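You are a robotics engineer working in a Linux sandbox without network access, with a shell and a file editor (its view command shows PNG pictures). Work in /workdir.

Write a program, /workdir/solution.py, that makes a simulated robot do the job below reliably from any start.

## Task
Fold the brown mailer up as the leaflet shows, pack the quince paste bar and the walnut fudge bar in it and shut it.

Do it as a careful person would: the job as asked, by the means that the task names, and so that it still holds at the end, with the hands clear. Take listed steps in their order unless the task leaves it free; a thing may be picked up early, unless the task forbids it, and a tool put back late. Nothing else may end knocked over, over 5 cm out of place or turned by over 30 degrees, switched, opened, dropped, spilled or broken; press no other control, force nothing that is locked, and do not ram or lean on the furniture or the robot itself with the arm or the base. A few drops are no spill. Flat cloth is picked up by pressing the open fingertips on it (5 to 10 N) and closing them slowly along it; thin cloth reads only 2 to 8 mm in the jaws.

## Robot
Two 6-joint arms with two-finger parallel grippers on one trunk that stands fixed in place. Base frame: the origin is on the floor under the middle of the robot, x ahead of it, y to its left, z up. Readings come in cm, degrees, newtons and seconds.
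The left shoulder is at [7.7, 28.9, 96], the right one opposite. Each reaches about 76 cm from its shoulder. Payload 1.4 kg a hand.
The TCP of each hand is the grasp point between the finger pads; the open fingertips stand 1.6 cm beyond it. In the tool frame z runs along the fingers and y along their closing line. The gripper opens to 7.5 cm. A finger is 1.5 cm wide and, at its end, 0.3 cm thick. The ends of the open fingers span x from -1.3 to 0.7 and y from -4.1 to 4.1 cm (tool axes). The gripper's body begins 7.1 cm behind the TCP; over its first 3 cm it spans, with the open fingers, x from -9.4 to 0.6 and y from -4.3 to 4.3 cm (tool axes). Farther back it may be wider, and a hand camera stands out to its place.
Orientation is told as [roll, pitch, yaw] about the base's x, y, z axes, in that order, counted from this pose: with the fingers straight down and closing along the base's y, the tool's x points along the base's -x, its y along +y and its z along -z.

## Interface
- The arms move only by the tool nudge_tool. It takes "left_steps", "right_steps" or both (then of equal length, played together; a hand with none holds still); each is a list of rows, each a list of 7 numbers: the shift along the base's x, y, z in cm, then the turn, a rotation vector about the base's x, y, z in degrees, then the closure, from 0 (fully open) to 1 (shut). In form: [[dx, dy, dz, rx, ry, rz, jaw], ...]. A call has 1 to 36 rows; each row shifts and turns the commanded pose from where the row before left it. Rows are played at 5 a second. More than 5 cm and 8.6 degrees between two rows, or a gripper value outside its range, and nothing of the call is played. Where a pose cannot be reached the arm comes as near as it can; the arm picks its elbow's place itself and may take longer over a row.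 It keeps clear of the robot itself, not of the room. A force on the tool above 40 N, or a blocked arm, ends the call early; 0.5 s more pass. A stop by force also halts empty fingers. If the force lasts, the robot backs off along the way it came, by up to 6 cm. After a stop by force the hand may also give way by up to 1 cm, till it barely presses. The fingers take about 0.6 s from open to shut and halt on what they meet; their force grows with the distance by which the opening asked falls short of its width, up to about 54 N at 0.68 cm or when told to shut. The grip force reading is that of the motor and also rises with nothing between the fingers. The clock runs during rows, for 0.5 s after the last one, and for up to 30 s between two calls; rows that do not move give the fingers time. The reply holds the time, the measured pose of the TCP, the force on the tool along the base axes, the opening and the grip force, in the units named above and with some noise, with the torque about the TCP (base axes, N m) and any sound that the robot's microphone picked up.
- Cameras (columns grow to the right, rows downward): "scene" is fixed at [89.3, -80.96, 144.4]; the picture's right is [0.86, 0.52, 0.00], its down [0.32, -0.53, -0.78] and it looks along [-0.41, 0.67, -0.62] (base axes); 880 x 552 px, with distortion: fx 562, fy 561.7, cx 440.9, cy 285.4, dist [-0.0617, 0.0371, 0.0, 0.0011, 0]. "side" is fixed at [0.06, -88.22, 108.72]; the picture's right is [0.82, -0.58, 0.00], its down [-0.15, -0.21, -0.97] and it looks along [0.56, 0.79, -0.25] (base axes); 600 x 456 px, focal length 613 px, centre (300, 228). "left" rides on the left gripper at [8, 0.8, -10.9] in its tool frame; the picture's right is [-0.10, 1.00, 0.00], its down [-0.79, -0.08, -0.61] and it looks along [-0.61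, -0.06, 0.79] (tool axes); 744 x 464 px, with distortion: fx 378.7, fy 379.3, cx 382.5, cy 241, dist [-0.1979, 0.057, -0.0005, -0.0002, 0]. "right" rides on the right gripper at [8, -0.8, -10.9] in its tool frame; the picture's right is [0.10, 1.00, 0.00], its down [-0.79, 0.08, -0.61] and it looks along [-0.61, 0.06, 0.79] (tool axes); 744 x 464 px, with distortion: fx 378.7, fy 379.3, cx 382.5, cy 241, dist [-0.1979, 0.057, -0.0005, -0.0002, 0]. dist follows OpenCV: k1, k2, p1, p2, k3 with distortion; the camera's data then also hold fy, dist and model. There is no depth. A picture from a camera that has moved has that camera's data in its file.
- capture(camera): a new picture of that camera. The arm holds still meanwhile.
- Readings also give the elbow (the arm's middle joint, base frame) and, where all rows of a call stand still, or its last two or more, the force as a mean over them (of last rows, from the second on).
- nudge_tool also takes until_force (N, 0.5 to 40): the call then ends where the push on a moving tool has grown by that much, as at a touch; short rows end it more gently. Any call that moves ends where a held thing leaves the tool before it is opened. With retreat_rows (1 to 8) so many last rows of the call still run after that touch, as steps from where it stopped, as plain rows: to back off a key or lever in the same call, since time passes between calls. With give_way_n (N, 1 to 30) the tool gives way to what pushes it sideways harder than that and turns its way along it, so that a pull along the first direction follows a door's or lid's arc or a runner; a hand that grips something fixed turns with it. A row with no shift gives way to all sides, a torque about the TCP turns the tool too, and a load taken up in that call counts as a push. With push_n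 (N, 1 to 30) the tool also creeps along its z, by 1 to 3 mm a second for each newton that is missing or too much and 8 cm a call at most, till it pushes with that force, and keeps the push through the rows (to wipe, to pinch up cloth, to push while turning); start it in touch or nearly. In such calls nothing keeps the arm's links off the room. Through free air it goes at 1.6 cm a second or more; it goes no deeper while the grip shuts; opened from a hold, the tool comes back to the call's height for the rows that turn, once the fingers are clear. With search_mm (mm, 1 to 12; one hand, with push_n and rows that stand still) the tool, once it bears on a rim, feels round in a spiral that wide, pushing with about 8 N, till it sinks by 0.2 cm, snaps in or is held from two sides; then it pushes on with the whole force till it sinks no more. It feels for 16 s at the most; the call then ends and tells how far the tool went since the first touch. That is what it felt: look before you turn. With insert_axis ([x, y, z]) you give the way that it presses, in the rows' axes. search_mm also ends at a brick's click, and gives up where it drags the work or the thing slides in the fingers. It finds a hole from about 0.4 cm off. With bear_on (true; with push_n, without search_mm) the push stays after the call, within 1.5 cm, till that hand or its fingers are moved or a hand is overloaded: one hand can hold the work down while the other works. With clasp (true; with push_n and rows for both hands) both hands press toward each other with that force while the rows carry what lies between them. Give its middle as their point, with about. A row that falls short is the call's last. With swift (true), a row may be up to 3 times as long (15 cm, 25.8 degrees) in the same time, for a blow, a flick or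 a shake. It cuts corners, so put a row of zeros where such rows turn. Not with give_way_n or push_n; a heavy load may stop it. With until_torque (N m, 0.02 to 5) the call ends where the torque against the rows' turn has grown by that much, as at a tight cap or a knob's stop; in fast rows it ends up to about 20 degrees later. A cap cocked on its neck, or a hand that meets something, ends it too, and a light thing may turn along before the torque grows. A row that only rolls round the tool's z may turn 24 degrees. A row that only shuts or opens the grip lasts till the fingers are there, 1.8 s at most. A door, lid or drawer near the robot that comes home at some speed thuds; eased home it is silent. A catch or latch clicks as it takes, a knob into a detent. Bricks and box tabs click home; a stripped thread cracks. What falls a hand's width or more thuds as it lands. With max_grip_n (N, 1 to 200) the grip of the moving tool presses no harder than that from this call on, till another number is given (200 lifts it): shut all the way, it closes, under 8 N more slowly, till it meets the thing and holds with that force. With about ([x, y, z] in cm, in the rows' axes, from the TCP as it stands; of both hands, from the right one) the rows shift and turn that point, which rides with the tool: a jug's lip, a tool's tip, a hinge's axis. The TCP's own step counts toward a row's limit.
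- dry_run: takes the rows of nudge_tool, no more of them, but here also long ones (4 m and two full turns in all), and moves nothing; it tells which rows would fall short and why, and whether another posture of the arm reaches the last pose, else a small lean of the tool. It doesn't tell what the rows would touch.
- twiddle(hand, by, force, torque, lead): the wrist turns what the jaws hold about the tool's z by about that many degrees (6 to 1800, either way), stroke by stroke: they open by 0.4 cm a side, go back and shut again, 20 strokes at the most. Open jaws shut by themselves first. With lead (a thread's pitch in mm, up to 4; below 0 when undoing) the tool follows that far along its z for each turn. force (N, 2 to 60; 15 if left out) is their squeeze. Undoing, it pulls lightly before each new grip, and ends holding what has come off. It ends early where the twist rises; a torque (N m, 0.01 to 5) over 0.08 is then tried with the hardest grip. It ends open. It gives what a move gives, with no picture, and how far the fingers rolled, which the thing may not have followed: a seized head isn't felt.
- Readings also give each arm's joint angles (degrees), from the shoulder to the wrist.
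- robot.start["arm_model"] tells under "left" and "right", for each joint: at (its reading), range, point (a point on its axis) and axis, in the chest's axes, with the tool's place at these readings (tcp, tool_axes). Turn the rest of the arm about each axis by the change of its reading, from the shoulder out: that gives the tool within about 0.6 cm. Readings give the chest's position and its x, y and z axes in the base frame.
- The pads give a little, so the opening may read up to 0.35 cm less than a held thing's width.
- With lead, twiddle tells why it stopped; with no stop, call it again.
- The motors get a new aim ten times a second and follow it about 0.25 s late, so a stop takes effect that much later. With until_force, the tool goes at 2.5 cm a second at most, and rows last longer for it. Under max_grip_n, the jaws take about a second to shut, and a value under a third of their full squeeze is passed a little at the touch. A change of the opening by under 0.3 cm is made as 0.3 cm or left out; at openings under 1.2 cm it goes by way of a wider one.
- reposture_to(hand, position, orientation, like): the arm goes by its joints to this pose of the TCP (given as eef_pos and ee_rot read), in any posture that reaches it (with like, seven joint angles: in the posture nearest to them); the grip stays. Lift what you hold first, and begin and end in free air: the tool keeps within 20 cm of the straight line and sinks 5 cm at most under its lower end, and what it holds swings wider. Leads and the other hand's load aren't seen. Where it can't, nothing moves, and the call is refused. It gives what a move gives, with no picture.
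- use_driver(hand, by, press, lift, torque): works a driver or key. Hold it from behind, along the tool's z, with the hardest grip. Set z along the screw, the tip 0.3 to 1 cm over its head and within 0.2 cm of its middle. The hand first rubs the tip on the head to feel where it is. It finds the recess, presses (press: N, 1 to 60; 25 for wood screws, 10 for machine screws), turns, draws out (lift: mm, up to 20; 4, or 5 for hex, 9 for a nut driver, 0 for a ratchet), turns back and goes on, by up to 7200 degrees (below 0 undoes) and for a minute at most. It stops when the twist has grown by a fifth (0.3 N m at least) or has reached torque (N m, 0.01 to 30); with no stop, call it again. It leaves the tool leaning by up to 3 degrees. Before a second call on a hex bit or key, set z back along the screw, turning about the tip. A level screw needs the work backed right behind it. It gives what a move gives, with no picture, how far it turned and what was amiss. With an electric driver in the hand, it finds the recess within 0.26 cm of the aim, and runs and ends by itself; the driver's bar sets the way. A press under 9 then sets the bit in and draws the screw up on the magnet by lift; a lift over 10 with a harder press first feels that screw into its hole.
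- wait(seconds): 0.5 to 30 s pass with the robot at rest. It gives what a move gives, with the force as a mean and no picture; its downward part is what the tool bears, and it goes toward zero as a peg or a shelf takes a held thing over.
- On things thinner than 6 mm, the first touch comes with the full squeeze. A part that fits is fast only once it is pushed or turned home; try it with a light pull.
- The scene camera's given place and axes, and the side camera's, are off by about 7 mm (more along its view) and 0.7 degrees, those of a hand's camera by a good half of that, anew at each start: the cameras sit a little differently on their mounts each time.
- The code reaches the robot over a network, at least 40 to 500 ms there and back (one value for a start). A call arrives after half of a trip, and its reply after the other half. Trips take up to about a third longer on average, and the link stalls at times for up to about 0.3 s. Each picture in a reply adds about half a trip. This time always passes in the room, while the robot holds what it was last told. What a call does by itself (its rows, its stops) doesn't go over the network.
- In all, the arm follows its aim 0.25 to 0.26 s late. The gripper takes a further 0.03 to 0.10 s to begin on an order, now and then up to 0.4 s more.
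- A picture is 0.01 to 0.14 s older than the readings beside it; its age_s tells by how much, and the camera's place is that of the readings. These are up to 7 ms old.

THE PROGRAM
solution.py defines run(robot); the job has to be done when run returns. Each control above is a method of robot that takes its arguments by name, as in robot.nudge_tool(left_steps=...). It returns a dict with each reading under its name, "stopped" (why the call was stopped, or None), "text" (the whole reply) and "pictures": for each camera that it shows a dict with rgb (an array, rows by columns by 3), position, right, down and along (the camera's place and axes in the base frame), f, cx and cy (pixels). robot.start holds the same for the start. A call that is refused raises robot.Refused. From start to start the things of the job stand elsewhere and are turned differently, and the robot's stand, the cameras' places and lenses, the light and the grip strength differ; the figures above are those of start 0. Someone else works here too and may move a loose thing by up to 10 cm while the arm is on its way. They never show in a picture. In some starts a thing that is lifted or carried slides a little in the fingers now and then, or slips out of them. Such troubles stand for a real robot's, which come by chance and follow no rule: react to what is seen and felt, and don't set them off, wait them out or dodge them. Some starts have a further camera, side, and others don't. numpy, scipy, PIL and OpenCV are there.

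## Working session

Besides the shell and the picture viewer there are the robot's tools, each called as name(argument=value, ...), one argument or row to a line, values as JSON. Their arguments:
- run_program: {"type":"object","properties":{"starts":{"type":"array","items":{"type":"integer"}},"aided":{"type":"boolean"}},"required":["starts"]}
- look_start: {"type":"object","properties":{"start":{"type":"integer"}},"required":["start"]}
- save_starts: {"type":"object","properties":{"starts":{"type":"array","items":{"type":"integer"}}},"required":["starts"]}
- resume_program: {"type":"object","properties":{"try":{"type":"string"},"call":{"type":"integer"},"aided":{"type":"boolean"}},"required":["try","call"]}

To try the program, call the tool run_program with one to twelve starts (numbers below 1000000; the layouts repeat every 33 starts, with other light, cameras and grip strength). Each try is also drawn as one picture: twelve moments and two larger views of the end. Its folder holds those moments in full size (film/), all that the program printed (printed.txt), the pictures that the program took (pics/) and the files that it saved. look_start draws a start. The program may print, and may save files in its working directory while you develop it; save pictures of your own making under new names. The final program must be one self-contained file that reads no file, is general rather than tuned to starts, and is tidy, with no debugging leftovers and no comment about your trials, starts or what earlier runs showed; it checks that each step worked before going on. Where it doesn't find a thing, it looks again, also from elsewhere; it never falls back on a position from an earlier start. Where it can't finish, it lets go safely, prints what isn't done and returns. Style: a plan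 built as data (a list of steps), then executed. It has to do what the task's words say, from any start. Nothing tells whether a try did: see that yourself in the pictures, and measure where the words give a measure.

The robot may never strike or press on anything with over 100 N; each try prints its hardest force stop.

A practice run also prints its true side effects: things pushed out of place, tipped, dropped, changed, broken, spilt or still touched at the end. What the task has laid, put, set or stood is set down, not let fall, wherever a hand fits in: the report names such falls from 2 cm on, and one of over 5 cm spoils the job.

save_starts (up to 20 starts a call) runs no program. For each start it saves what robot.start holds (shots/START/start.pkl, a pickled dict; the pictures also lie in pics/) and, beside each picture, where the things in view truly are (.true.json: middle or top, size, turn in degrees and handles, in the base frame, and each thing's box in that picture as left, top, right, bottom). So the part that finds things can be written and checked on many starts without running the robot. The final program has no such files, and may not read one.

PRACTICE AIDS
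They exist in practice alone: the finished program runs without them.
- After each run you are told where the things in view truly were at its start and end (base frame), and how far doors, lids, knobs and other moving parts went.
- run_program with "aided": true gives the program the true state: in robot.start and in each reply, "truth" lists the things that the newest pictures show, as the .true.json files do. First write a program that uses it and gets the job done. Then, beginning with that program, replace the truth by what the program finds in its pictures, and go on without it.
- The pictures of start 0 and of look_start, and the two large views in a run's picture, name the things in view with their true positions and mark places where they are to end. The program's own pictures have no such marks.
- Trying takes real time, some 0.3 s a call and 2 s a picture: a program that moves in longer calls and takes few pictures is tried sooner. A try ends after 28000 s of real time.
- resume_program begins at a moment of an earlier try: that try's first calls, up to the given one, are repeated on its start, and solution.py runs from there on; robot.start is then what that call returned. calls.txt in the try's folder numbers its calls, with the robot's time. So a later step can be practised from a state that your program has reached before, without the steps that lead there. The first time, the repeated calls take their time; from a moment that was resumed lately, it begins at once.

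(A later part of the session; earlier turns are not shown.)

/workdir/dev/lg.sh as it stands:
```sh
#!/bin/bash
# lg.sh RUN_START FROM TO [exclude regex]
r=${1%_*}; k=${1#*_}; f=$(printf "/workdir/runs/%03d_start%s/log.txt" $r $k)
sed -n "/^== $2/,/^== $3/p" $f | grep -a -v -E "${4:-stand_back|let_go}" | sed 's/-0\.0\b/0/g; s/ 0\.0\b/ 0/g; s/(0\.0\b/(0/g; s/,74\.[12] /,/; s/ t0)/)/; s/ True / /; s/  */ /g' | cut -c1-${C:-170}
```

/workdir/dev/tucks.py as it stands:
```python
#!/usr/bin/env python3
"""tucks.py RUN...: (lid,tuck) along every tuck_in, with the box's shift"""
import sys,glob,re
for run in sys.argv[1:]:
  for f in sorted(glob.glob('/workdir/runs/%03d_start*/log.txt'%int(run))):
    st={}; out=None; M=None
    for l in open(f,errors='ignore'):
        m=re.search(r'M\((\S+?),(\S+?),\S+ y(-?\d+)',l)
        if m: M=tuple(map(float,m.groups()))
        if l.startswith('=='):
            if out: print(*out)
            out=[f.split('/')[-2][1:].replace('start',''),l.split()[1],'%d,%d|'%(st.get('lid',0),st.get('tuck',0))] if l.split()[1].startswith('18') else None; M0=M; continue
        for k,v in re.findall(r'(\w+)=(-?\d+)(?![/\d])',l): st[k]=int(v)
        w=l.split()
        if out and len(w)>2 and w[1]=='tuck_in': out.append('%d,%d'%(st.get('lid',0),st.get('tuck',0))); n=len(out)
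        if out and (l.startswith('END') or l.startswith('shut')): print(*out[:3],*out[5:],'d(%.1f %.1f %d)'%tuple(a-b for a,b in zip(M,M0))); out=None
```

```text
truly, at the end (base frame, cm): brown mailer middle [39.0, -0.4, 74.1], turned -93.0 degrees; quince paste bar middle [39.6, -0.4, 75.2], turned 86.0 degrees; brown mailer inside top [39.4, -0.4, 74.3], turned -93.0 degrees; walnut fudge bar middle [39.0, -0.5, 77.0], turned -92.0 degrees; brown mailer right wall top middle [38.5, -9.4, 80.2], turned to 92.8 degrees (shut 90.0, open 0.0); brown mailer left wall top middle [39.5, 8.6, 80.2], turned to 93.1 degrees (shut 90.0, open 0.0); brown mailer right front ear middle [35.3, -9.2, 77.1], turned to 89.5 degrees (shut 90.0, open 0.0); brown mailer left front ear middle [36.3, 8.8, 77.1], turned to 89.5 degrees (shut 90.0, open 0.0); brown mailer right outer wall middle [38.5, -9.7, 77.2], turned to 89.6 degrees (shut 90.0, open 0.0); brown mailer right lid wing middle [38.6, -8.5, 77.8], turned to 90.8 degrees (shut 90.0, open 0.0); brown mailer right inner wall middle [38.5, -9.0, 77.2], turned to 86.5 degrees (shut 90.0, open 0.0); brown mailer left outer wall middle [39.5, 9.0, 77.2], turned to 89.6 degrees (shut 90.0, open 0.0); brown mailer left lid wing middle [39.5, 7.9, 77.8], turned to 89.0 degrees (shut 90.0, open 0.0); brown mailer left inner wall middle [39.5, 8.3, 77.2], turned to 86.2 degrees (shut 90.0, open 0.0); brown mailer right back ear middle [41.6, -9.5, 77.0], turned to 89.5 degrees (shut 90.0, open 0.0); brown mailer left back ear middle [42.6, 8.5, 77.0], turned to 89.5 degrees (shut 90.0, open 0.0)
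truly, parts that move: brown mailer left inner wall turns from 90 (shut) to 0 (open) degrees: 0 at the start, 0 to 105.7 on the way, 86.2 at the end; brown mailer left wall top turns from 90 (shut) to 0 (open) degrees: 0 at the start, -1.5 to 98.3 on the way, 93.1 at the end; brown mailer left back ear turns from 90 (shut) to 0 (open) degrees: 0 at the start, -23.1 to 148.9 on the way, 89.5 at the end; brown mailer left lid wing turns from 90 (shut) to 0 (open) degrees: 0 at the start, -0.9 to 150.3 on the way, 89 at the end; brown mailer left outer wall turns from 90 (shut) to 0 (open) degrees: -0 at the start, -0.4 to 90.4 on the way, 89.6 at the end; brown mailer left front ear turns from 90 (shut) to 0 (open) degrees: -0 at the start, -23.3 to 151.2 on the way, 89.5 at the end; brown mailer right front ear turns from 90 (shut) to 0 (open) degrees: -0 at the start, -23.3 to 156.6 on the way, 89.5 at the end; brown mailer front wall turns from 90 (shut) to 0 (open) degrees: 0 at the start, 0 to 146.5 on the way, 89.3 at the end
The mailer is folded, packed and shut.
END 18.1 call 504 t1063 cpu34 pics 105 M(39.0,-0.4,74.1 y-93 t0) err(0.5 0.5 -0.3) Ltop=89/93 Lin=90/86 Rtop=90/93
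tries 7.2

start 162: the program ran to its end; ended at 1067 s after 529 calls; force stops 0; side effects: none; picture: runs/090_start162/film.png
truly, at the start (base frame, cm): brown mailer middle [41.5, 4.7, 74.1], turned -96.0 degrees; quince paste bar middle [42.7, 35.6, 74.9], turned -150.0 degrees; brown mailer inside top [41.9, 4.7, 74.3], turned -96.0 degrees; walnut fudge bar middle [43.7, -32.4, 74.8], turned -103.0 degrees; neck gasket middle [37.6, -66.0, 74.3], turned -90.0 degrees; brown mailer left inner wall middle [43.5, 23.7, 74.1], turned to 0.0 degrees (shut 90.0, open 0.0); level sleeve middle [57.6, -60.0, 77.5], turned -90.0 degrees; neck collar middle [37.6, -75.0, 74.4], turned -90.0 degrees; brown mailer left front ear middle [34.2, 17.1, 74.1], turned to -0.0 degrees (shut 90.0, open 0.0); brown mailer right inner wall middle [39.5, -14.3, 74.1], turned to 0.0 degrees (shut 90.0, open 0.0); brown mailer left wall top middle [43.2, 20.4, 74.1], turned to 0.0 degrees (shut 90.0, open 0.0); brown mailer left outer wall middle [42.8, 17.1, 74.1], turned to -0.0 degrees (shut 90.0, open 0.0); draining block middle [57.6, -66.0, 75.9], turned -90.0 degrees; brown mailer right wall top middle [39.8, -11.0, 74.1], turned to 0.0 degrees (shut 90.0, open 0.0)
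truly, at the end (base frame, cm): brown mailer middle [38.6, -0.6, 74.1], turned -88.0 degrees; quince paste bar middle [39.4, -0.2, 75.2], turned 91.0 degrees; brown mailer inside top [39.0, -0.6, 74.3], turned -88.0 degrees; walnut fudge bar middle [39.0, -1.1, 77.0], turned -88.0 degrees; brown mailer left wall top middle [38.3, 8.4, 80.2], turned to 93.3 degrees (shut 90.0, open 0.0); brown mailer right wall top middle [38.9, -9.6, 80.2], turned to 92.9 degrees (shut 90.0, open 0.0); brown mailer left front ear middle [35.1, 8.3, 77.1], turned to 89.5 degrees (shut 90.0, open 0.0); brown mailer right front ear middle [35.7, -9.7, 77.1], turned to 89.5 degrees (shut 90.0, open 0.0); brown mailer left outer wall middle [38.3, 8.7, 77.2], turned to 89.6 degrees (shut 90.0, open 0.0); brown mailer left lid wing middle [38.4, 7.6, 77.8], turned to 89.0 degrees (shut 90.0, open 0.0); brown mailer right outer wall middle [38.9, -10.0, 77.2], turned to 89.6 degrees (shut 90.0, open 0.0); brown mailer right lid wing middle [39.0, -8.9, 77.8], turned to 89.0 degrees (shut 90.0, open 0.0); brown mailer left inner wall middle [38.3, 8.0, 77.2], turned to 86.1 degrees (shut 90.0, open 0.0); brown mailer right inner wall middle [38.9, -9.3, 77.2], turned to 86.4 degrees (shut 90.0, open 0.0); brown mailer left back ear middle [41.4, 8.5, 77.0], turned to 89.5 degrees (shut 90.0, open 0.0); brown mailer right back ear middle [42.0, -9.5, 77.0], turned to 89.5 degrees (shut 90.0, open 0.0)
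truly, parts that move: brown mailer left inner wall turns from 90 (shut) to 0 (open) degrees: 0 at the start, 0 to 108.2 on the way, 86.1 at the end; brown mailer left front ear turns from 90 (shut) to 0 (open) degrees: -0 at the start, -13.2 to 153.2 on the way, 89.5 at the end; brown mailer right inner wall turns from 90 (shut) to 0 (open) degrees: 0 at the start, 0 to 110 on the way, 86.4 at the end; brown mailer left wall top turns from 90 (shut) to 0 (open) degrees: 0 at the start, 0 to 99.4 on the way, 93.3 at the end; brown mailer left outer wall turns from 90 (shut) to 0 (open) degrees: -0 at the start, -0.2 to 90.4 on the way, 89.6 at the end; brown mailer right wall top turns from 90 (shut) to 0 (open) degrees: 0 at the start, 0 to 98.7 on the way, 92.9 at the end; brown mailer front wall turns from 90 (shut) to 0 (open) degrees: 0 at the start, 0 to 142.7 on the way, 89.3 at the end; brown mailer right outer wall turns from 90 (shut) to 0 (open) degrees: -0 at the start, -0 to 90.4 on the way, 89.6 at the end
lay the blank crosswise: the left hand has strayed from its way
The mailer is folded, packed and shut.
END 18.1 call 529 t1067 cpu35 pics 114 M(38.6,-0.6,74.1 y-88 t0) err(0.3 0.2 -0.1) lid=84/91 Ltop=89/93 Lin=90/86 Rtop=90/93 Rin=90/86
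tries 3.2 7.2
```

```bash
cd /workdir && cp -r src dev/src_090
sed -i 's/tuck_in/(?:tuck_in|goes_in)/' dev/tucks.py; cat dev/tucks.py; cat src/65_bars.py
```

```text
#!/usr/bin/env python3
"""tucks.py RUN...: (lid,tuck) along every (?:tuck_in|goes_in), with the box's shift"""
import sys,glob,re
for run in sys.argv[1:]:
  for f in sorted(glob.glob('/workdir/runs/%03d_start*/log.txt'%int(run))):
    st={}; out=None; M=None
    for l in open(f,errors='ignore'):
        m=re.search(r'M\((\S+?),(\S+?),\S+ y(-?\d+)',l)
        if m: M=tuple(map(float,m.groups()))
        if l.startswith('=='):
            if out: print(*out)
            out=[f.split('/')[-2][1:].replace('start',''),l.split()[1],'%d,%d|'%(st.get('lid',0),st.get('tuck',0))] if l.split()[1].startswith('18') else None; M0=M; continue
        for k,v in re.findall(r'(\w+)=(-?\d+)(?![/\d])',l): st[k]=int(v)
        w=l.split()
        if out and len(w)>2 and w[1]=='(?:tuck_in|goes_in)': out.append('%d,%d'%(st.get('lid',0),st.get('tuck',0))); n=len(out)
        if out and (l.startswith('END') or l.startswith('shut')): print(*out[:3],*out[5:],'d(%.1f %.1f %d)'%tuple(a-b for a,b in zip(M,M0))); out=None


# ---------------------------------------------------------------- handling the bars

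BAR_GRIP = 5
TABLE_GRID = np.moveaxis(np.mgrid[18:76:0.2, -66:60:0.2, TABLE:TABLE + 1][..., 0], 0, -1)
WORK_WIDTH = 37         # the folding needs the table clear this far to either side


@dataclass(frozen=True)
class Bar:
    """A kind of bar: its wrapper's colour, its size, and the height at which it is to lie in the box."""
    name: str
    colour: str
    size: tuple
    shelf: float

    def sightings(self, picture):
        """The patches of its colour, size and pale label: for each how poor the view is, and its place (x, y, yaw)."""
        plane, likes = TABLE_GRID + UP * 0.62 * self.size[2], picture.likenesses(self.colour)
        masks = [sample(like, picture.project(plane)) > 0.5 for like in likes]
        for coloured, doubt in zip(masks, (0, 5, 200)):
            count, patches = cv2.connectedComponents(cv2.dilate(np.uint8(coloured), np.ones((13, 13), np.uint8)))
            for patch in (patches == number for number in range(1, count)):
                points = plane[coloured & patch]
                middle, sides, yaw = cv2.minAreaRect(points[:, :2].astype(np.float32))
                place = vec(*middle, yaw + 90 * (sides[1] > sides[0]))
                sight = turn(-UP * place) @ (picture.place[:3, 3] - (*middle, points[0, 2]))
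                expected = self.size[:2] + self.size[2] * abs(sight[:2] / sight[2])
                whole = len(points) > 350 and masks[1][patch].sum() > 150 and points[:, 0].min() > plane[0, 0, 0]
                on_table = sample(picture.standing, picture.project(points)).mean() < 0.4
                label = self.rim(place, 0.3) + (TABLE + self.size[2]) * UP
                labelled = np.mean(sample(likes[1], picture.project(label)) > 0.5) < 0.2
                if whole and on_table and labelled and (abs(np.sort(sides)[::-1] - expected) < (1.8, 1.2)).all():
                    cut = sample(picture.hidden, picture.project(self.rim(place) + points[0] * UP), 1).any()
                    yield np.linalg.norm(sight) + 100 * cut + doubt, place

    def find(self, pictures, near=None):
        """Its place on the table as the best view shows it, or None; with `near`, only around that place."""
        found = [(doubt, place) for picture in pictures for doubt, place in self.sightings(picture)
                 if near is None or np.linalg.norm((place - near)[:2]) < 15]
        return min(found, key=lambda sighting: sighting[0])[1] if found else None

    def lies_in(self, picture, box):
        """Whether a picture shows both its ends on its shelf in the box, and other colours beside it."""
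        ends, beside = (block(along, across, [1]) * self.size + self.shelf * UP for along, across in (
            ((-0.45, -0.39, 0.39, 0.45), (-0.3, 0, 0.3)), (np.linspace(-0.4, 0.4, 5), (-0.75, 0.75))))
        return any(search([(picture, like, ends, beside)], box, (2.5, 2.5, 30), (0.5, 0.5, 6), 1)[1] > 0.65
                   for like in picture.likenesses(self.colour))

    def rim(self, place, scale=1.0):
        corners = block(np.linspace(-0.5, 0.5, 7), (-0.5, 0.5), [0]) * self.size * scale
        return carry(pose(level(place), turn(UP * place)), corners)


QUINCE = Bar("quince paste bar", "red", (13.0, 4.6, 1.9), BOARD)
FUDGE = Bar("walnut fudge bar", "yellow", (12.5, 4.4, 1.7), BOARD + QUINCE.size[2])


def find_bar(body, bar):
    """Look for a bar in the last pictures and then from other places: around where it lay, and at last anywhere."""
    near, pictures = body.bars.get(bar), list(body.pictures)
    body.bars[bar] = bar.find(pictures, near)
    for y, side in ((36, 170), (20, 150), (46, 185)):
        if body.bars[bar] is None:
            body.travel({hand: viewpoint(vec(50, -s * y, TABLE), bearing(-s * side), 44, 50)
                         for hand, s in SIDE.items()}, rest=1)
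            pictures += [body.picture(camera) for camera in ("scene",) + HANDS]
            body.bars[bar] = bar.find(pictures[-3:], near)
    if body.bars[bar] is None:
        body.bars[bar] = bar.find(pictures)
    if body.bars[bar] is None:
        raise Trouble(f"the {bar.name} is not to be seen")
    return body.bars[bar]


def bar_grips(body, hand, place, leans):
    """The ways to hold a bar across its middle that a hand reaches; the tool leans toward one end of it."""
    middle, end = vec(*place[:2], TABLE + 0.55), bearing(place[2])
    end = end * np.sign(end @ homeward(body, hand, middle))
    grips = [Aim(middle, leaning(lean, side * end, side * end), 0) for lean in leans for side in (1, -1)]
    return [grip for grip in grips if body.reaches({hand: [over_bar(grip), grip]}, margin=5)]


def over_bar(grip):
    """The aim from which the hand's camera sees the whole of a bar that it is about to take."""
    return grip.moved(9 * UP + 2 * grip.axes[:, 0] - 12 * level(grip.axes[:, 2]))


def rake(body, hand, place):
    """Hook both fingertips behind a bar that lies out of reach and draw it nearer."""
    middle = vec(*place[:2], TABLE + 0.6)
    home, across = homeward(body, hand, middle), bearing(place[2] + 90)
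    way = unit(home + 0.5 * across * np.sign(across @ home))
    beyond = -(4.2 + 6 * abs(bearing(place[2]) @ way)) * way
    hook = Aim(middle, leaning(48, way, way), 0.3)
    body.travel({hand: hook.moved(7 * UP + 4 * way)})
    body.move({hand: [hook.moved(beyond + 3 * UP), hook.moved(beyond)]}, pace=1.5)
    body.move({hand: hook.moved(9 * way, 1.5 * way)}, pace=1)
    ease_off(body, {hand: 7 * UP - 2 * way})


def apart(first, second):
    """How far two places of a bar are from each other, its turn included."""
    return np.linalg.norm([*(first - second)[:2], wrap(2 * (first - second)[2]) / 20])


def take_bar(body, bar, leans):
    """Go to a bar, looking twice more on the way, grip it lightly and lift it just off the table. Gives the hand."""
    place = find_bar(body, bar)
    hand = hand_toward(place)
    if not bar_grips(body, hand, place, leans):
        rake(body, hand, place)
        raise Trouble(f"the {bar.name} had to be drawn nearer first")
    for higher in (0, 5, 0, 3):
        grips = bar_grips(body, hand, place, leans)
        if not grips:
            break
        body.travel({hand: over_bar(grips[0]).moved(higher * UP)}, rest=1)
        seen = bar.find([body.picture(hand)], place)
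        if seen is None:
            continue
        aimed, place = place, seen
        if apart(place, aimed) < 2.5:
            tool = turn(UP * wrap(2 * (place - aimed)[2]) / 2) @ grips[0].axes
            grip = Aim(vec(*place[:2], grips[0].point[2]), tool, 0)
            body.move({hand: grip.moved(3.5 * UP)}, rest=1)
            last = bar.find([body.picture(hand)], place)
            if last is not None and apart(last, place) < 1.2:
                body.move({hand: grip}, pace=1.2)
                body.move({hand: replace(grip, jaw=1)}, rest=9, max_grip_n=BAR_GRIP)
                body.move({hand: replace(grip.moved(1.6 * UP), jaw=1)}, pace=1)
                body.bars[bar] = None
                still_held(body, hand, bar)
                return hand
    raise Trouble(f"the {bar.name} is not where it was seen")


def still_held(body, hand, bar):
    if abs(body.arms[hand].opening - bar.size[1]) > 0.6:
        raise Trouble(f"the {bar.name} is not in the jaws")


def set_bar_down(body, hand, bar, aim):
    """Lower a held bar till it rests, open the jaws a little and draw them out."""
    still_held(body, hand, bar)
    body.move({hand: [aim.moved(1.3 * UP), aim.moved(-0.2 * UP)]}, pace=1.2, rest=1)
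    free = replace(aim, jaw=closure(bar.size[1] + 0.9))
    body.move({hand: free}, rest=3)
    body.move({hand: [free.moved(2.5 * UP), free.moved(9 * UP)]}, pace=1.5)


def room_around(body, bar, place):
    """How far a bar at this place lies from the blank's way to where it is folded, and from the room for folding."""
    rim = bar.rim(place)
    card = np.vstack([panel.rim[::3] for panel in PANELS.values()])
    swept = np.vstack([carry(pose(level(there), turn(UP * there)), card)
                       for there in np.linspace(body.belief.place, crosswise(body), 9)])
    return min(np.linalg.norm(rim[:, None] - swept, axis=2).min() - 1, abs(rim[:, 1]).min() - WORK_WIDTH)


def out_of_the_way(body, bar):
    place = body.bars.get(bar)
    if place is None or room_around(body, bar, place) < -0.5:
        return False
    return bool(bar_grips(body, hand_toward(place), place, [20]))


def clear_bar(body, bar):
    """Put a bar aside where it is clear of the folding, unless it lies so already."""
    find_bar(body, bar)
    if out_of_the_way(body, bar):
        return
    hand = take_bar(body, bar, (20, 30, 5, -10))
    held = body.arms[hand].aim
    spots = [vec(x, -SIDE[hand] * y, 0) for y in (42, 45, 48) for x in (43, 47)]
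    spot = max(spots, key=lambda place: min(room_around(body, bar, place), 2))
    heading = np.degrees(np.arctan2(held.axes[1, 0], held.axes[0, 0]))
    aside = Aim(vec(*spot[:2], TABLE + 0.55), turn(UP * wrap(180 - heading)) @ held.axes, 1)
    body.travel({hand: aside.moved(1.3 * UP)}, pace=2)
    set_bar_down(body, hand, bar, aside)
    body.bars[bar] = spot


def seen_in_box(body, bar, hand):
    """Look down into the box for a bar."""
    body.travel({hand: viewpoint(body.at(0, -3, 2), body.way(SIDE[hand] * 0.95, -0.3, 0), 28, 62)}, rest=1)
    if bar.lies_in(body.picture(hand), body.belief.place):
        body.done.add(bar)
    return bar in body.done


def pack_bar(body, bar):
    """Lay a bar lengthwise in the middle of the box, on whatever lies there already."""
    if body.bars[bar] is None:
        if seen_in_box(body, bar, "left"):
            return
        stand_back(body)
    hand = take_bar(body, bar, [20])

    def holding(u, v, z):
        out = body.way(SIDE[hand], 0, 0)
        return Aim(body.at(SIDE[hand] * u, v, z), turn(body.way(11, 0, 0)) @ leaning(20, out, out), 1)

    body.travel({hand: holding(22, -3, 2.5), OTHER[hand]: watching(body, OTHER[hand], *VIEWS[0])}, pace=2)
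    body.look(OTHER[hand])
    still_held(body, hand, bar)
    body.move({hand: [holding(20, -1.5, 8.5), holding(0, -1.5, 8.5)]}, pace=2)
    still_held(body, hand, bar)
    body.move({hand: holding(0, -0.6, 6)}, pace=1)
    set_bar_down(body, hand, bar, holding(0, -0.2, bar.shelf + 0.55))
    body.move({hand: body.arms[hand].aim.moved(body.way(SIDE[hand] * 3, -2, 4))})
    seen_in_box(body, bar, hand)
```

```bash
cd /workdir && C=130 dev/lg.sh 90_150 1.1 3.1 | head -70
```

```text
== 1.1 clear the quince paste bar out of the way call 23 t30 M(39.4,13.3,y-140) err(0.2 -0.1 -0.6) 
 bar quince [13, 14, 15] [38.4 36.1 35.8] err [ 0.3 0. -1.2]
 bar quince [13, 14, 15] [38.4 36.1 35.8] err [ 0.3 0. -1.2]
 24 take_bar l(-7.7 -18.7 8.7) 
 bar quince [16] [38.6 36.3 36.3] err [ 0.5 0.2 -0.7]
 quince paste bar [30.4 37.9 74.9] y-141 t0
 26 take_bar l(-14.0 -18.5 4.0) 
 bar quince [17] None err None
 28 take_bar l(-7.9 -18.9 14.0) 
 bar quince [18] None err None
 30 take_bar l(-7.8 -18.9 8.9) 
 bar quince [19] None err None
 32 take_bar l(-7.9 -18.7 11.8) 
 bar quince [20] None err None
clear the quince paste bar out of the way: the quince paste bar is not where it was seen
 look#7 43 slr 937/937 err(0.2 -0.1 -0.5) | 
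== 1.2 clear the quince paste bar out of the way call 43 t62 M(39.4,13.3,y-140) err(0.2 -0.1 -0.5) 
 bar quince [21, 22, 23] None err None
 44 find_bar l(-11.9 -23.6 24.7) r(37.7 36.5 24.7) 
 bar quince [24, 25, 26] None err None
 48 find_bar l(-6.8 -14.1 24.6) r(29.2 29.7 24.7) 
 bar quince [27, 28, 29] None err None
 52 find_bar l(-15.6 -28.0 24.6) r(41.4 41.0 24.6) 
 bar quince [30, 31, 32] None err None
 bar quince [21, 22, 23, 24, 25, 26, 27, 28, 29, 30, 31, 32] None err None
clear the quince paste bar out of the way: the quince paste bar is not to be seen
 look#8 65 slr 936/937 err(0.2 -0.2 -0.6) | 
== 1.3 clear the quince paste bar out of the way call 65 t91 M(39.4,13.3,y-140) err(0.2 -0.2 -0.6) 
 bar quince [33, 34, 35] None err None
 66 find_bar l(-12.0 -23.4 24.7) r(37.7 36.4 24.6) 
 bar quince [36, 37, 38] None err None
 70 find_bar l(-6.8 -13.9 24.9) r(29.0 29.6 24.8) 
 bar quince [39, 40, 41] None err None
 74 find_bar l(-15.5 -28.2 24.7) r(41.2 41.0 24.7) 
 bar quince [42, 43, 44] None err None
 bar quince [33, 34, 35, 36, 37, 38, 39, 40, 41, 42, 43, 44] None err None
clear the quince paste bar out of the way: the quince paste bar is not to be seen
 look#9 87 slr 928/928 err(0.2 -0.2 -0.6) | 
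== 1.4 clear the quince paste bar out of the way call 87 t120 M(39.4,13.3,y-140) err(0.2 -0.2 -0.6) 
 bar quince [45, 46, 47] None err None
 88 find_bar l(-12.1 -23.6 24.7) r(37.5 36.3 24.6) 
 bar quince [48, 49, 50] None err None
 92 find_bar l(-6.7 -14.0 24.7) r(29.3 29.5 24.7) 
 bar quince [51, 52, 53] [31.3 35.8 49.4] err [ 0.9 -2.1 10.4]
 bar quince [45, 46, 47] None err None
 96 find_bar l(-12.0 -23.7 24.7) r(37.6 36.6 24.8) 
 bar quince [54, 55, 56] None err None
 100 find_bar l(-6.8 -13.9 24.4) r(29.2 29.5 24.8) 
 bar quince [57, 58, 59] None err None
 104 find_bar l(-15.5 -28.2 24.7) r(41.5 40.8 24.6) 
 bar quince [60, 61, 62] None err None
 bar quince [45, 46, 47, 54, 55, 56, 57, 58, 59, 60, 61, 62] None err None
clear the quince paste bar out of the way: the quince paste bar is not to be seen
 look#10 117 slr 931/932 err(0.2 -0.2 -0.5) | 
== 1.5 clear the quince paste bar out of the way call 117 t156 M(39.4,13.3,y-140) err(0.2 -0.2 -0.5) 
 bar quince [63, 64, 65] None err None
 118 find_bar l(-12.0 -23.6 24.8) r(37.8 36.6 24.7) 
 bar quince [66, 67, 68] None err None
 122 find_bar l(-6.7 -13.9 24.7) r(29.1 29.5 24.7) 
 bar quince [69, 70, 71] [31.2 36. 47.9] err [ 0.8 -1.9 8.9]
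 bar quince [63, 64, 65] None err None
 126 find_bar l(-11.8 -23.8 24.8) r(37.7 36.3 24.8) 
 bar quince [72, 73, 74] None err None
 130 find_bar l(-7.0 -13.9 24.9) r(29.3 29.5 24.6) 
 bar quince [75, 76, 77] [31.3 36. 48.7] err [ 0.9 -1.9 9.7]
 134 take_bar l(-2.4 -21.9 9.1) 
 bar quince [78] [30.7 38.2 39.2] err [0.3 0.3 0.2]
 136 take_bar l(-9.3 -24.9 4.2) 
 bar quince [79] [31. 38.4 39.8] err [0.6 0.5 0.8]
 138 take_bar l(-8.8 -25.1 0.6) 
```

```bash
cd /workdir; ls; wc -l src/*.py; cat src/65_bars.py
```

```text
__pycache__
dev
pics
runs
shots
solution.py
src
start0
view
   92 src/10_base.py
   94 src/20_mailer.py
  158 src/30_arm.py
  362 src/40_sight.py
  206 src/50_body.py
   48 src/55_looking.py
  536 src/60_skills.py
  213 src/65_bars.py
  131 src/70_lid.py
   92 src/80_plan.py
 1932 total


# ---------------------------------------------------------------- handling the bars

BAR_GRIP = 5
TABLE_GRID = np.moveaxis(np.mgrid[18:76:0.2, -66:60:0.2, TABLE:TABLE + 1][..., 0], 0, -1)
WORK_WIDTH = 37         # the folding needs the table clear this far to either side


@dataclass(frozen=True)
class Bar:
    """A kind of bar: its wrapper's colour, its size, and the height at which it is to lie in the box."""
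    name: str
    colour: str
    size: tuple
    shelf: float

    def sightings(self, picture):
        """The patches of its colour, size and pale label: for each how poor the view is, and its place (x, y, yaw)."""
        plane, likes = TABLE_GRID + UP * 0.62 * self.size[2], picture.likenesses(self.colour)
        masks = [sample(like, picture.project(plane)) > 0.5 for like in likes]
        for coloured, doubt in zip(masks, (0, 5, 200)):
            count, patches = cv2.connectedComponents(cv2.dilate(np.uint8(coloured), np.ones((13, 13), np.uint8)))
            for patch in (patches == number for number in range(1, count)):
                points = plane[coloured & patch]
                middle, sides, yaw = cv2.minAreaRect(points[:, :2].astype(np.float32))
                place = vec(*middle, yaw + 90 * (sides[1] > sides[0]))
                sight = turn(-UP * place) @ (picture.place[:3, 3] - (*middle, points[0, 2]))
                expected = self.size[:2] + self.size[2] * abs(sight[:2] / sight[2])
                whole = len(points) > 350 and masks[1][patch].sum() > 150 and points[:, 0].min() > plane[0, 0, 0]
                on_table = sample(picture.standing, picture.project(points)).mean() < 0.4
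                label = self.rim(place, 0.3) + (TABLE + self.size[2]) * UP
                labelled = np.mean(sample(likes[1], picture.project(label)) > 0.5) < 0.2
                if whole and on_table and labelled and (abs(np.sort(sides)[::-1] - expected) < (1.8, 1.2)).all():
                    cut = sample(picture.hidden, picture.project(self.rim(place) + points[0] * UP), 1).any()
                    yield np.linalg.norm(sight) + 100 * cut + doubt, place

    def find(self, pictures, near=None):
        """Its place on the table as the best view shows it, or None; with `near`, only around that place."""
        found = [(doubt, place) for picture in pictures for doubt, place in self.sightings(picture)
                 if near is None or np.linalg.norm((place - near)[:2]) < 15]
        return min(found, key=lambda sighting: sighting[0])[1] if found else None

    def lies_in(self, picture, box):
        """Whether a picture shows both its ends on its shelf in the box, and other colours beside it."""
        ends, beside = (block(along, across, [1]) * self.size + self.shelf * UP for along, across in (
            ((-0.45, -0.39, 0.39, 0.45), (-0.3, 0, 0.3)), (np.linspace(-0.4, 0.4, 5), (-0.75, 0.75))))
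        return any(search([(picture, like, ends, beside)], box, (2.5, 2.5, 30), (0.5, 0.5, 6), 1)[1] > 0.65
                   for like in picture.likenesses(self.colour))

    def rim(self, place, scale=1.0):
        corners = block(np.linspace(-0.5, 0.5, 7), (-0.5, 0.5), [0]) * self.size * scale
        return carry(pose(level(place), turn(UP * place)), corners)


QUINCE = Bar("quince paste bar", "red", (13.0, 4.6, 1.9), BOARD)
FUDGE = Bar("walnut fudge bar", "yellow", (12.5, 4.4, 1.7), BOARD + QUINCE.size[2])


def find_bar(body, bar):
    """Look for a bar in the last pictures and then from other places: around where it lay, and at last anywhere."""
    near, pictures = body.bars.get(bar), list(body.pictures)
    body.bars[bar] = bar.find(pictures, near)
    for y, side in ((36, 170), (20, 150), (46, 185)):
        if body.bars[bar] is None:
            body.travel({hand: viewpoint(vec(50, -s * y, TABLE), bearing(-s * side), 44, 50)
                         for hand, s in SIDE.items()}, rest=1)
            pictures += [body.picture(camera) for camera in ("scene",) + HANDS]
            body.bars[bar] = bar.find(pictures[-3:], near)
    if body.bars[bar] is None:
        body.bars[bar] = bar.find(pictures)
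    if body.bars[bar] is None:
        raise Trouble(f"the {bar.name} is not to be seen")
    return body.bars[bar]


def bar_grips(body, hand, place, leans):
    """The ways to hold a bar across its middle that a hand reaches; the tool leans toward one end of it."""
    middle, end = vec(*place[:2], TABLE + 0.55), bearing(place[2])
    end = end * np.sign(end @ homeward(body, hand, middle))
    grips = [Aim(middle, leaning(lean, side * end, side * end), 0) for lean in leans for side in (1, -1)]
    return [grip for grip in grips if body.reaches({hand: [over_bar(grip), grip]}, margin=5)]


def over_bar(grip):
    """The aim from which the hand's camera sees the whole of a bar that it is about to take."""
    return grip.moved(9 * UP + 2 * grip.axes[:, 0] - 12 * level(grip.axes[:, 2]))


def rake(body, hand, place):
    """Hook both fingertips behind a bar that lies out of reach and draw it nearer."""
    middle = vec(*place[:2], TABLE + 0.6)
    home, across = homeward(body, hand, middle), bearing(place[2] + 90)
    way = unit(home + 0.5 * across * np.sign(across @ home))
    beyond = -(4.2 + 6 * abs(bearing(place[2]) @ way)) * way
    hook = Aim(middle, leaning(48, way, way), 0.3)
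    body.travel({hand: hook.moved(7 * UP + 4 * way)})
    body.move({hand: [hook.moved(beyond + 3 * UP), hook.moved(beyond)]}, pace=1.5)
    body.move({hand: hook.moved(9 * way, 1.5 * way)}, pace=1)
    ease_off(body, {hand: 7 * UP - 2 * way})


def apart(first, second):
    """How far two places of a bar are from each other, its turn included."""
    return np.linalg.norm([*(first - second)[:2], wrap(2 * (first - second)[2]) / 20])


def take_bar(body, bar, leans):
    """Go to a bar, looking twice more on the way, grip it lightly and lift it just off the table. Gives the hand."""
    place = find_bar(body, bar)
    hand = hand_toward(place)
    if not bar_grips(body, hand, place, leans):
        rake(body, hand, place)
        raise Trouble(f"the {bar.name} had to be drawn nearer first")
    for higher in (0, 5, 0, 3):
        grips = bar_grips(body, hand, place, leans)
        if not grips:
            break
        body.travel({hand: over_bar(grips[0]).moved(higher * UP)}, rest=1)
        seen = bar.find([body.picture(hand)], place)
        if seen is None:
            continue
        aimed, place = place, seen
        if apart(place, aimed) < 2.5:
            tool = turn(UP * wrap(2 * (place - aimed)[2]) / 2) @ grips[0].axes
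            grip = Aim(vec(*place[:2], grips[0].point[2]), tool, 0)
            body.move({hand: grip.moved(3.5 * UP)}, rest=1)
            last = bar.find([body.picture(hand)], place)
            if last is not None and apart(last, place) < 1.2:
                body.move({hand: grip}, pace=1.2)
                body.move({hand: replace(grip, jaw=1)}, rest=9, max_grip_n=BAR_GRIP)
                body.move({hand: replace(grip.moved(1.6 * UP), jaw=1)}, pace=1)
                body.bars[bar] = None
                still_held(body, hand, bar)
                return hand
    raise Trouble(f"the {bar.name} is not where it was seen")


def still_held(body, hand, bar):
    if abs(body.arms[hand].opening - bar.size[1]) > 0.6:
        raise Trouble(f"the {bar.name} is not in the jaws")


def set_bar_down(body, hand, bar, aim):
    """Lower a held bar till it rests, open the jaws a little and draw them out."""
    still_held(body, hand, bar)
    body.move({hand: [aim.moved(1.3 * UP), aim.moved(-0.2 * UP)]}, pace=1.2, rest=1)
    free = replace(aim, jaw=closure(bar.size[1] + 0.9))
    body.move({hand: free}, rest=3)
    body.move({hand: [free.moved(2.5 * UP), free.moved(9 * UP)]}, pace=1.5)


def room_around(body, bar, place):
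    """How far a bar at this place lies from the blank's way to where it is folded, and from the room for folding."""
    rim = bar.rim(place)
    card = np.vstack([panel.rim[::3] for panel in PANELS.values()])
    swept = np.vstack([carry(pose(level(there), turn(UP * there)), card)
                       for there in np.linspace(body.belief.place, crosswise(body), 9)])
    return min(np.linalg.norm(rim[:, None] - swept, axis=2).min() - 1, abs(rim[:, 1]).min() - WORK_WIDTH)


def out_of_the_way(body, bar):
    place = body.bars.get(bar)
    if place is None or room_around(body, bar, place) < -0.5:
        return False
    return bool(bar_grips(body, hand_toward(place), place, [20]))


def clear_bar(body, bar):
    """Put a bar aside where it is clear of the folding, unless it lies so already."""
    find_bar(body, bar)
    if out_of_the_way(body, bar):
        return
    hand = take_bar(body, bar, (20, 30, 5, -10))
    held = body.arms[hand].aim
    spots = [vec(x, -SIDE[hand] * y, 0) for y in (42, 45, 48) for x in (43, 47)]
    spot = max(spots, key=lambda place: min(room_around(body, bar, place), 2))
    heading = np.degrees(np.arctan2(held.axes[1, 0], held.axes[0, 0]))
    aside = Aim(vec(*spot[:2], TABLE + 0.55), turn(UP * wrap(180 - heading)) @ held.axes, 1)
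    body.travel({hand: aside.moved(1.3 * UP)}, pace=2)
    set_bar_down(body, hand, bar, aside)
    body.bars[bar] = spot


def seen_in_box(body, bar, hand):
    """Look down into the box for a bar."""
    body.travel({hand: viewpoint(body.at(0, -3, 2), body.way(SIDE[hand] * 0.95, -0.3, 0), 28, 62)}, rest=1)
    if bar.lies_in(body.picture(hand), body.belief.place):
        body.done.add(bar)
    return bar in body.done


def pack_bar(body, bar):
    """Lay a bar lengthwise in the middle of the box, on whatever lies there already."""
    if body.bars[bar] is None:
        if seen_in_box(body, bar, "left"):
            return
        stand_back(body)
    hand = take_bar(body, bar, [20])

    def holding(u, v, z):
        out = body.way(SIDE[hand], 0, 0)
        return Aim(body.at(SIDE[hand] * u, v, z), turn(body.way(11, 0, 0)) @ leaning(20, out, out), 1)

    body.travel({hand: holding(22, -3, 2.5), OTHER[hand]: watching(body, OTHER[hand], *VIEWS[0])}, pace=2)
    body.look(OTHER[hand])
    still_held(body, hand, bar)
    body.move({hand: [holding(20, -1.5, 8.5), holding(0, -1.5, 8.5)]}, pace=2)
    still_held(body, hand, bar)
    body.move({hand: holding(0, -0.6, 6)}, pace=1)
    set_bar_down(body, hand, bar, holding(0, -0.2, bar.shelf + 0.55))
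    body.move({hand: body.arms[hand].aim.moved(body.way(SIDE[hand] * 3, -2, 4))})
    seen_in_box(body, bar, hand)
```

```bash
cd /workdir; cat src/70_lid.py src/80_plan.py
```

```text
# ---------------------------------------------------------------- shutting the lid

def slanting(out, up, lean):
    """A tool that lies in a panel's plane and leans outward from `up`, its camera on the outer side."""
    along, across = -sin(lean) * out - cos(lean) * up, cos(lean) * out - sin(lean) * up
    return np.stack([across, np.cross(along, across), along], 1)


def tuck_grip(body, hand, tuck, lid, press=0.0, jaw=1):
    """The aim at which a hand pinches the tuck flap and presses down through the lid, so that the box stays put."""
    place = body.panel("tuck flap", {"tuck flap": max(tuck, 8 - lid), "lid": lid})
    tool = slanting(place[:3, 0] * SIDE[hand], place[:3, 1], 38)
    return Aim(carry(place, spot("tuck flap", 1.6, 0)), tool, jaw, -press * UP)


def pinch_tuck(body, hand):
    angles = body.belief.angle("tuck flap"), body.belief.angle("lid")
    first = tuck_grip(body, hand, *angles, jaw=0.4)
    body.travel({hand: withdrawn(first, 6).moved(body.way(SIDE[hand] * 10, 0, 0))})
    body.move({hand: [withdrawn(first, 6), first]}, pace=1.5)
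    body.move({hand: tuck_grip(body, hand, *angles)}, rest=4, max_grip_n=20)


def release_tuck(body, hand, tuck, lid):
    body.move({hand: [tuck_grip(body, hand, tuck, lid), tuck_grip(body, hand, tuck, lid, jaw=0.6)]}, pace=0.5, rest=2)
    clear = withdrawn(body.arms[hand].aim, 7)
    body.move({hand: [clear, clear.moved(body.way(SIDE[hand] * 15, -4, 0))]})
    body.belief.guess("tuck flap", tuck, 8)
    body.belief.guess("lid", lid, 8)


def fold_wing(body, hand):
    """Sweep a wing forward and squeeze it against the lid, so far that it springs back to square."""
    name, holder, place = f"{hand} wing", OTHER[hand], body.panel("lid", {"lid": 0})
    tool = slanting(place[:3, 0] * SIDE[hand], place[:3, 1], 60) @ turn(180 * UP)

    def fork(now, share, opening=None):
        point, opening = vec(SIDE[hand] * 12.3, 18.4, -0.2), opening or 2.3 + 4.1 * sin(np.clip(now, -20, 90))
        push = pressing(body, name, {name: now, "lid": 0}, point, tool)
        return replace(push, jaw=closure(opening), at=pad(tool, place[:3, 2], opening), force=push.force * share)

    pinch_tuck(body, holder)
    body.move({holder: tuck_grip(body, holder, 0, 0, 8)}, pace=0.5)
    start = min(body.belief.angle(name) - 25, 60)
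    first = fork(start, 0)
    body.travel({hand: withdrawn(first, 4.5)})
    body.move({hand: first})
    sweep = [fork(now, 0.6) for now in np.linspace(start + 35, 128, 6)]
    body.trace({hand: sweep + [fork(138, 0.5, 3.8), fork(150, 0.3, 2.3)]}, rest=1)
    body.wait(5)
    body.move({hand: [fork(130, 0.2, 4.5), fork(100, 0), fork(70, 0)]}, pace=0.8)
    body.move({hand: body.arms[hand].aim.moved(body.way(SIDE[hand] * 12, 0, 3))})
    release_tuck(body, holder, 0, 0)
    body.belief.guess(name, 90, 8)


def crease_tuck(body, hand="right"):
    """Bend the tuck flap forward past square."""
    pinch_tuck(body, hand)
    steps = np.linspace((body.belief.angle("tuck flap"), -3), (95, -15), 26)
    body.belief.guess("tuck flap", 45, 15)
    body.move({hand: [tuck_grip(body, hand, *step, 5.5) for step in steps]}, pace=0.5)
    body.wait(2.5)
    body.move({hand: tuck_grip(body, hand, 75, -8, 4)}, pace=0.5)
    release_tuck(body, hand, 52, 0)


def crease_lid(body, hand="right"):
    """Take the lid forward by its tuck flap, till its wings are in the box."""
    pinch_tuck(body, hand)
    body.trace({hand: [tuck_grip(body, hand, *step, 3) for step in ((48, 12), (45, 22), (42, 29), (38, 35))]}, rest=2)
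    body.wait(3)
    body.move({hand: tuck_grip(body, hand, 43, 26)}, pace=0.5)
    release_tuck(body, hand, 48, 16)


def back_box(body, hand):
    """Set a finger against the middle of the back wall, nudging the box a little to be sure of the touch."""
    out, back = body.way(SIDE[hand], 0, 0), body.way(0, 1, 0)
    tool = turn(UP * 17 * SIDE[hand]) @ turn(body.way(-8, 0, 0)) @ leaning(45, out, -out)
    touch = Aim(body.at(-SIDE[hand] * 1.5, 5, 4.6), tool, 1)
    body.travel({hand: touch.moved(14 * out + 3 * back + 2 * UP)})
    body.move({hand: [touch.moved(3 * out + 3.2 * back + UP), touch.moved(3 * back)]})
    body.move({hand: touch}, pace=0.4, rest=2)


def tuck_in(body, opening=3.7):
    """With one finger on the tuck flap and one on the lid, steer the flap inside the front wall and shut the lid."""
    hand = hand_toward(body.way(0, -1, 0))
    back_box(body, OTHER[hand])
    body.look(shift=1, yaw=4)
    out, arm, backer = body.way(SIDE[hand], 0, 0), body.arms[hand], body.arms[OTHER[hand]]
    backing = replace(backer.aim, point=backer.tip())

    def tool_for(lid):
        return turn(body.way(max(lid - 34, 12), 0, 0)) @ leaning(18, out, out)

    def fork(now, lid):
        place, tool = body.panel("tuck flap", {"tuck flap": now, "lid": lid}), tool_for(lid)
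        return Aim(carry(place, spot("tuck flap", 3.3, 0, 0.35)), tool, closure(opening),
                   np.interp(now, (55, 95), (0, 4.7)) * place[:3, 2], pad(tool, body.way(0, -1, 0), opening))

    def cap(lid, push, opening=6.5):
        place, tool = body.panel("lid", {"lid": lid}), tool_for(min(lid, 70))
        return Aim(carry(place, spot("lid", 8.2, 0, 0.35)), tool, closure(opening), push * place[:3, 2],
                   pad(tool, UP, opening))

    def goes_in(steps):
        """Follow pairs of angles. The hand stops short if the flap's end comes down on the front wall."""
        forks = [fork(*step) for step in steps]
        body.trace({hand: forks, backer.name: [backing.moved(0, -0.7 * level(aim.force)) for aim in forks]}, rest=1)
        return arm.tip(arm.aim.at)[2] < forks[-1].point[2] + 1.4

    tuck, lid = body.belief.angle("tuck flap"), body.belief.angle("lid")
    first = fork(tuck - 15, lid) if lid < 72 else cap(71, 0, opening)
    body.travel({hand: withdrawn(first, 4)})
    body.move({hand: first}, pace=1.5)
    bend = np.maximum([(54, 26), (59, 37), (67, 45), (80, 47), (91, 49), (99, 51), (105, 52)], (tuck, min(lid, 52)))
    lower = vec((110, 52), (114, 52), (114, 52), (114, 58), (112, 64), (109, 70), (109, 70))
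    if not (lid >= 72 or goes_in([*bend, *lower]) or goes_in(lower + (8, 0))):
        raise Trouble("the tuck flap does not go in")
    body.move({hand: [cap(71, 2, opening), cap(72, 2)], backer.name: [backing, backing.moved(body.way(0, 1, 0))]},
              pace=0.5)
    body.move({hand: [cap(80, 3), cap(90, 4), cap(92, 10)]}, pace=0.5, rest=25)
    home = arm.tip(arm.aim.at)[2] < arm.aim.point[2] + 0.9
    for name, angle in (("lid", 91 if home else 65), ("tuck flap", 88 if home else 100)):
        body.belief.guess(name, angle, 1.5 if home else 12)
    ease_off(body, {hand: 8 * UP, backer.name: -8 * backing.axes[:, 2]})
    body.belief.loosen(1, 4)


# ---------------------------------------------------------------- the plan

def folded(least, *creases):
    return lambda body: min(map(body.belief.angle, creases)) >= least


def noted(what):
    return lambda body: what in body.done


def placed(goal, leeway):
    return lambda body: (abs(gap_to(body, goal(body))) < leeway).all()


@dataclass
class Step:
    goal: str
    action: Callable
    check: Callable
    tries: int = 3
    needs: "Step" = None        # a step that is carried out again before each try, if its check no longer holds


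IN_PLACE = Step("put the mailer back in its place", turn_by_front_wall, placed(lambda body: FACING, (2, 2.8, 6)))

PLAN = [
    Step("find the mailer", survey, noted("survey"), 2),
    *(Step(f"clear the {bar.name} out of the way", partial(clear_bar, bar=bar), partial(out_of_the_way, bar=bar), 5)
      for bar in (QUINCE, FUDGE)),
    Step("lay the blank crosswise", slide_blank, placed(crosswise, (1.8, 2.5, 7)), 10),
    Step("raise the front wall", raise_front_wall, folded(50, "front wall"), 4),
    Step("raise the back wall", raise_back_wall, folded(52, "back wall"), 4),
    Step("stand both walls upright", squeeze_walls, folded(78, "front wall", "back wall")),
    Step("turn the mailer to face the robot", turn_by_front_wall, placed(lambda body: FACING, (1.5, 2.5, 5)), 5),
    *(Step(f"fold the {hand} ears in", partial(fold_ears, hand=hand),
           folded(EAR_FOLDED, f"{hand} front ear", f"{hand} back ear"), 3, IN_PLACE) for hand in HANDS),
    *(Step(f"fold and lock the {hand} side wall", partial(fold_side, hand=hand), noted(f"{hand} lock"), 4, IN_PLACE)
      for hand in reversed(HANDS)),
    *(Step(f"pack the {bar.name}", partial(pack_bar, bar=bar), noted(bar), 4, IN_PLACE) for bar in (QUINCE, FUDGE)),
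    *(Step(f"fold the {hand} wing", partial(fold_wing, hand=hand), folded(82, f"{hand} wing"), 3, IN_PLACE)
      for hand in HANDS),
    Step("fold the tuck flap", crease_tuck, folded(38, "tuck flap"), 3, IN_PLACE),
    Step("tip the lid forward", crease_lid, folded(9, "lid")),
    Step("shut the lid", tuck_in, folded(84, "lid")),
]


def let_go(body):
    """Take the push off both hands, set down what they carry, open their jaws and draw them out."""
    for hand, arm in body.arms.items():
        free = Aim(arm.tip(), arm.true_pose()[:3, :3], arm.jaw)
        with suppress(Trouble, body.robot.Refused):
            body.move({hand: free}, rest=2)
            if arm.jaw == 1 and arm.opening > 3:
                body.move({hand: free.moved((TABLE + 0.3 - free.point[2]) * UP)}, pace=0.5, until_force=6)
    for hand, arm in body.arms.items():
        free = Aim(arm.tip(), arm.true_pose()[:3, :3], 0.8 if arm.opening < 0.5 else 0)
        with suppress(Trouble, body.robot.Refused):
            body.move({hand: free}, rest=3)
            body.move({hand: withdrawn(free, 10)})


def carry_out(body, step):
    """Try a step, and stand back and look after each try, till its check holds."""
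    for _ in range(step.tries):
        if step.check(body):
            break
        if step.needs:
            carry_out(body, step.needs)
        try:
            step.action(body)
        except (Trouble, body.robot.Refused) as trouble:
            print(f"{step.goal}: {trouble}")
            let_go(body)
        stand_back(body)
    return step.check(body)


def run(robot):
    body = Body(robot)
    for number, step in enumerate(PLAN):
        try:
            if carry_out(body, step):
                continue
        except (Trouble, robot.Refused) as trouble:
            print(f"{step.goal}: {trouble}")
            let_go(body)
        print("Not done:", "; ".join(step.goal for step in PLAN[number:]))
        return
    print("The mailer is folded, packed and shut.")
```

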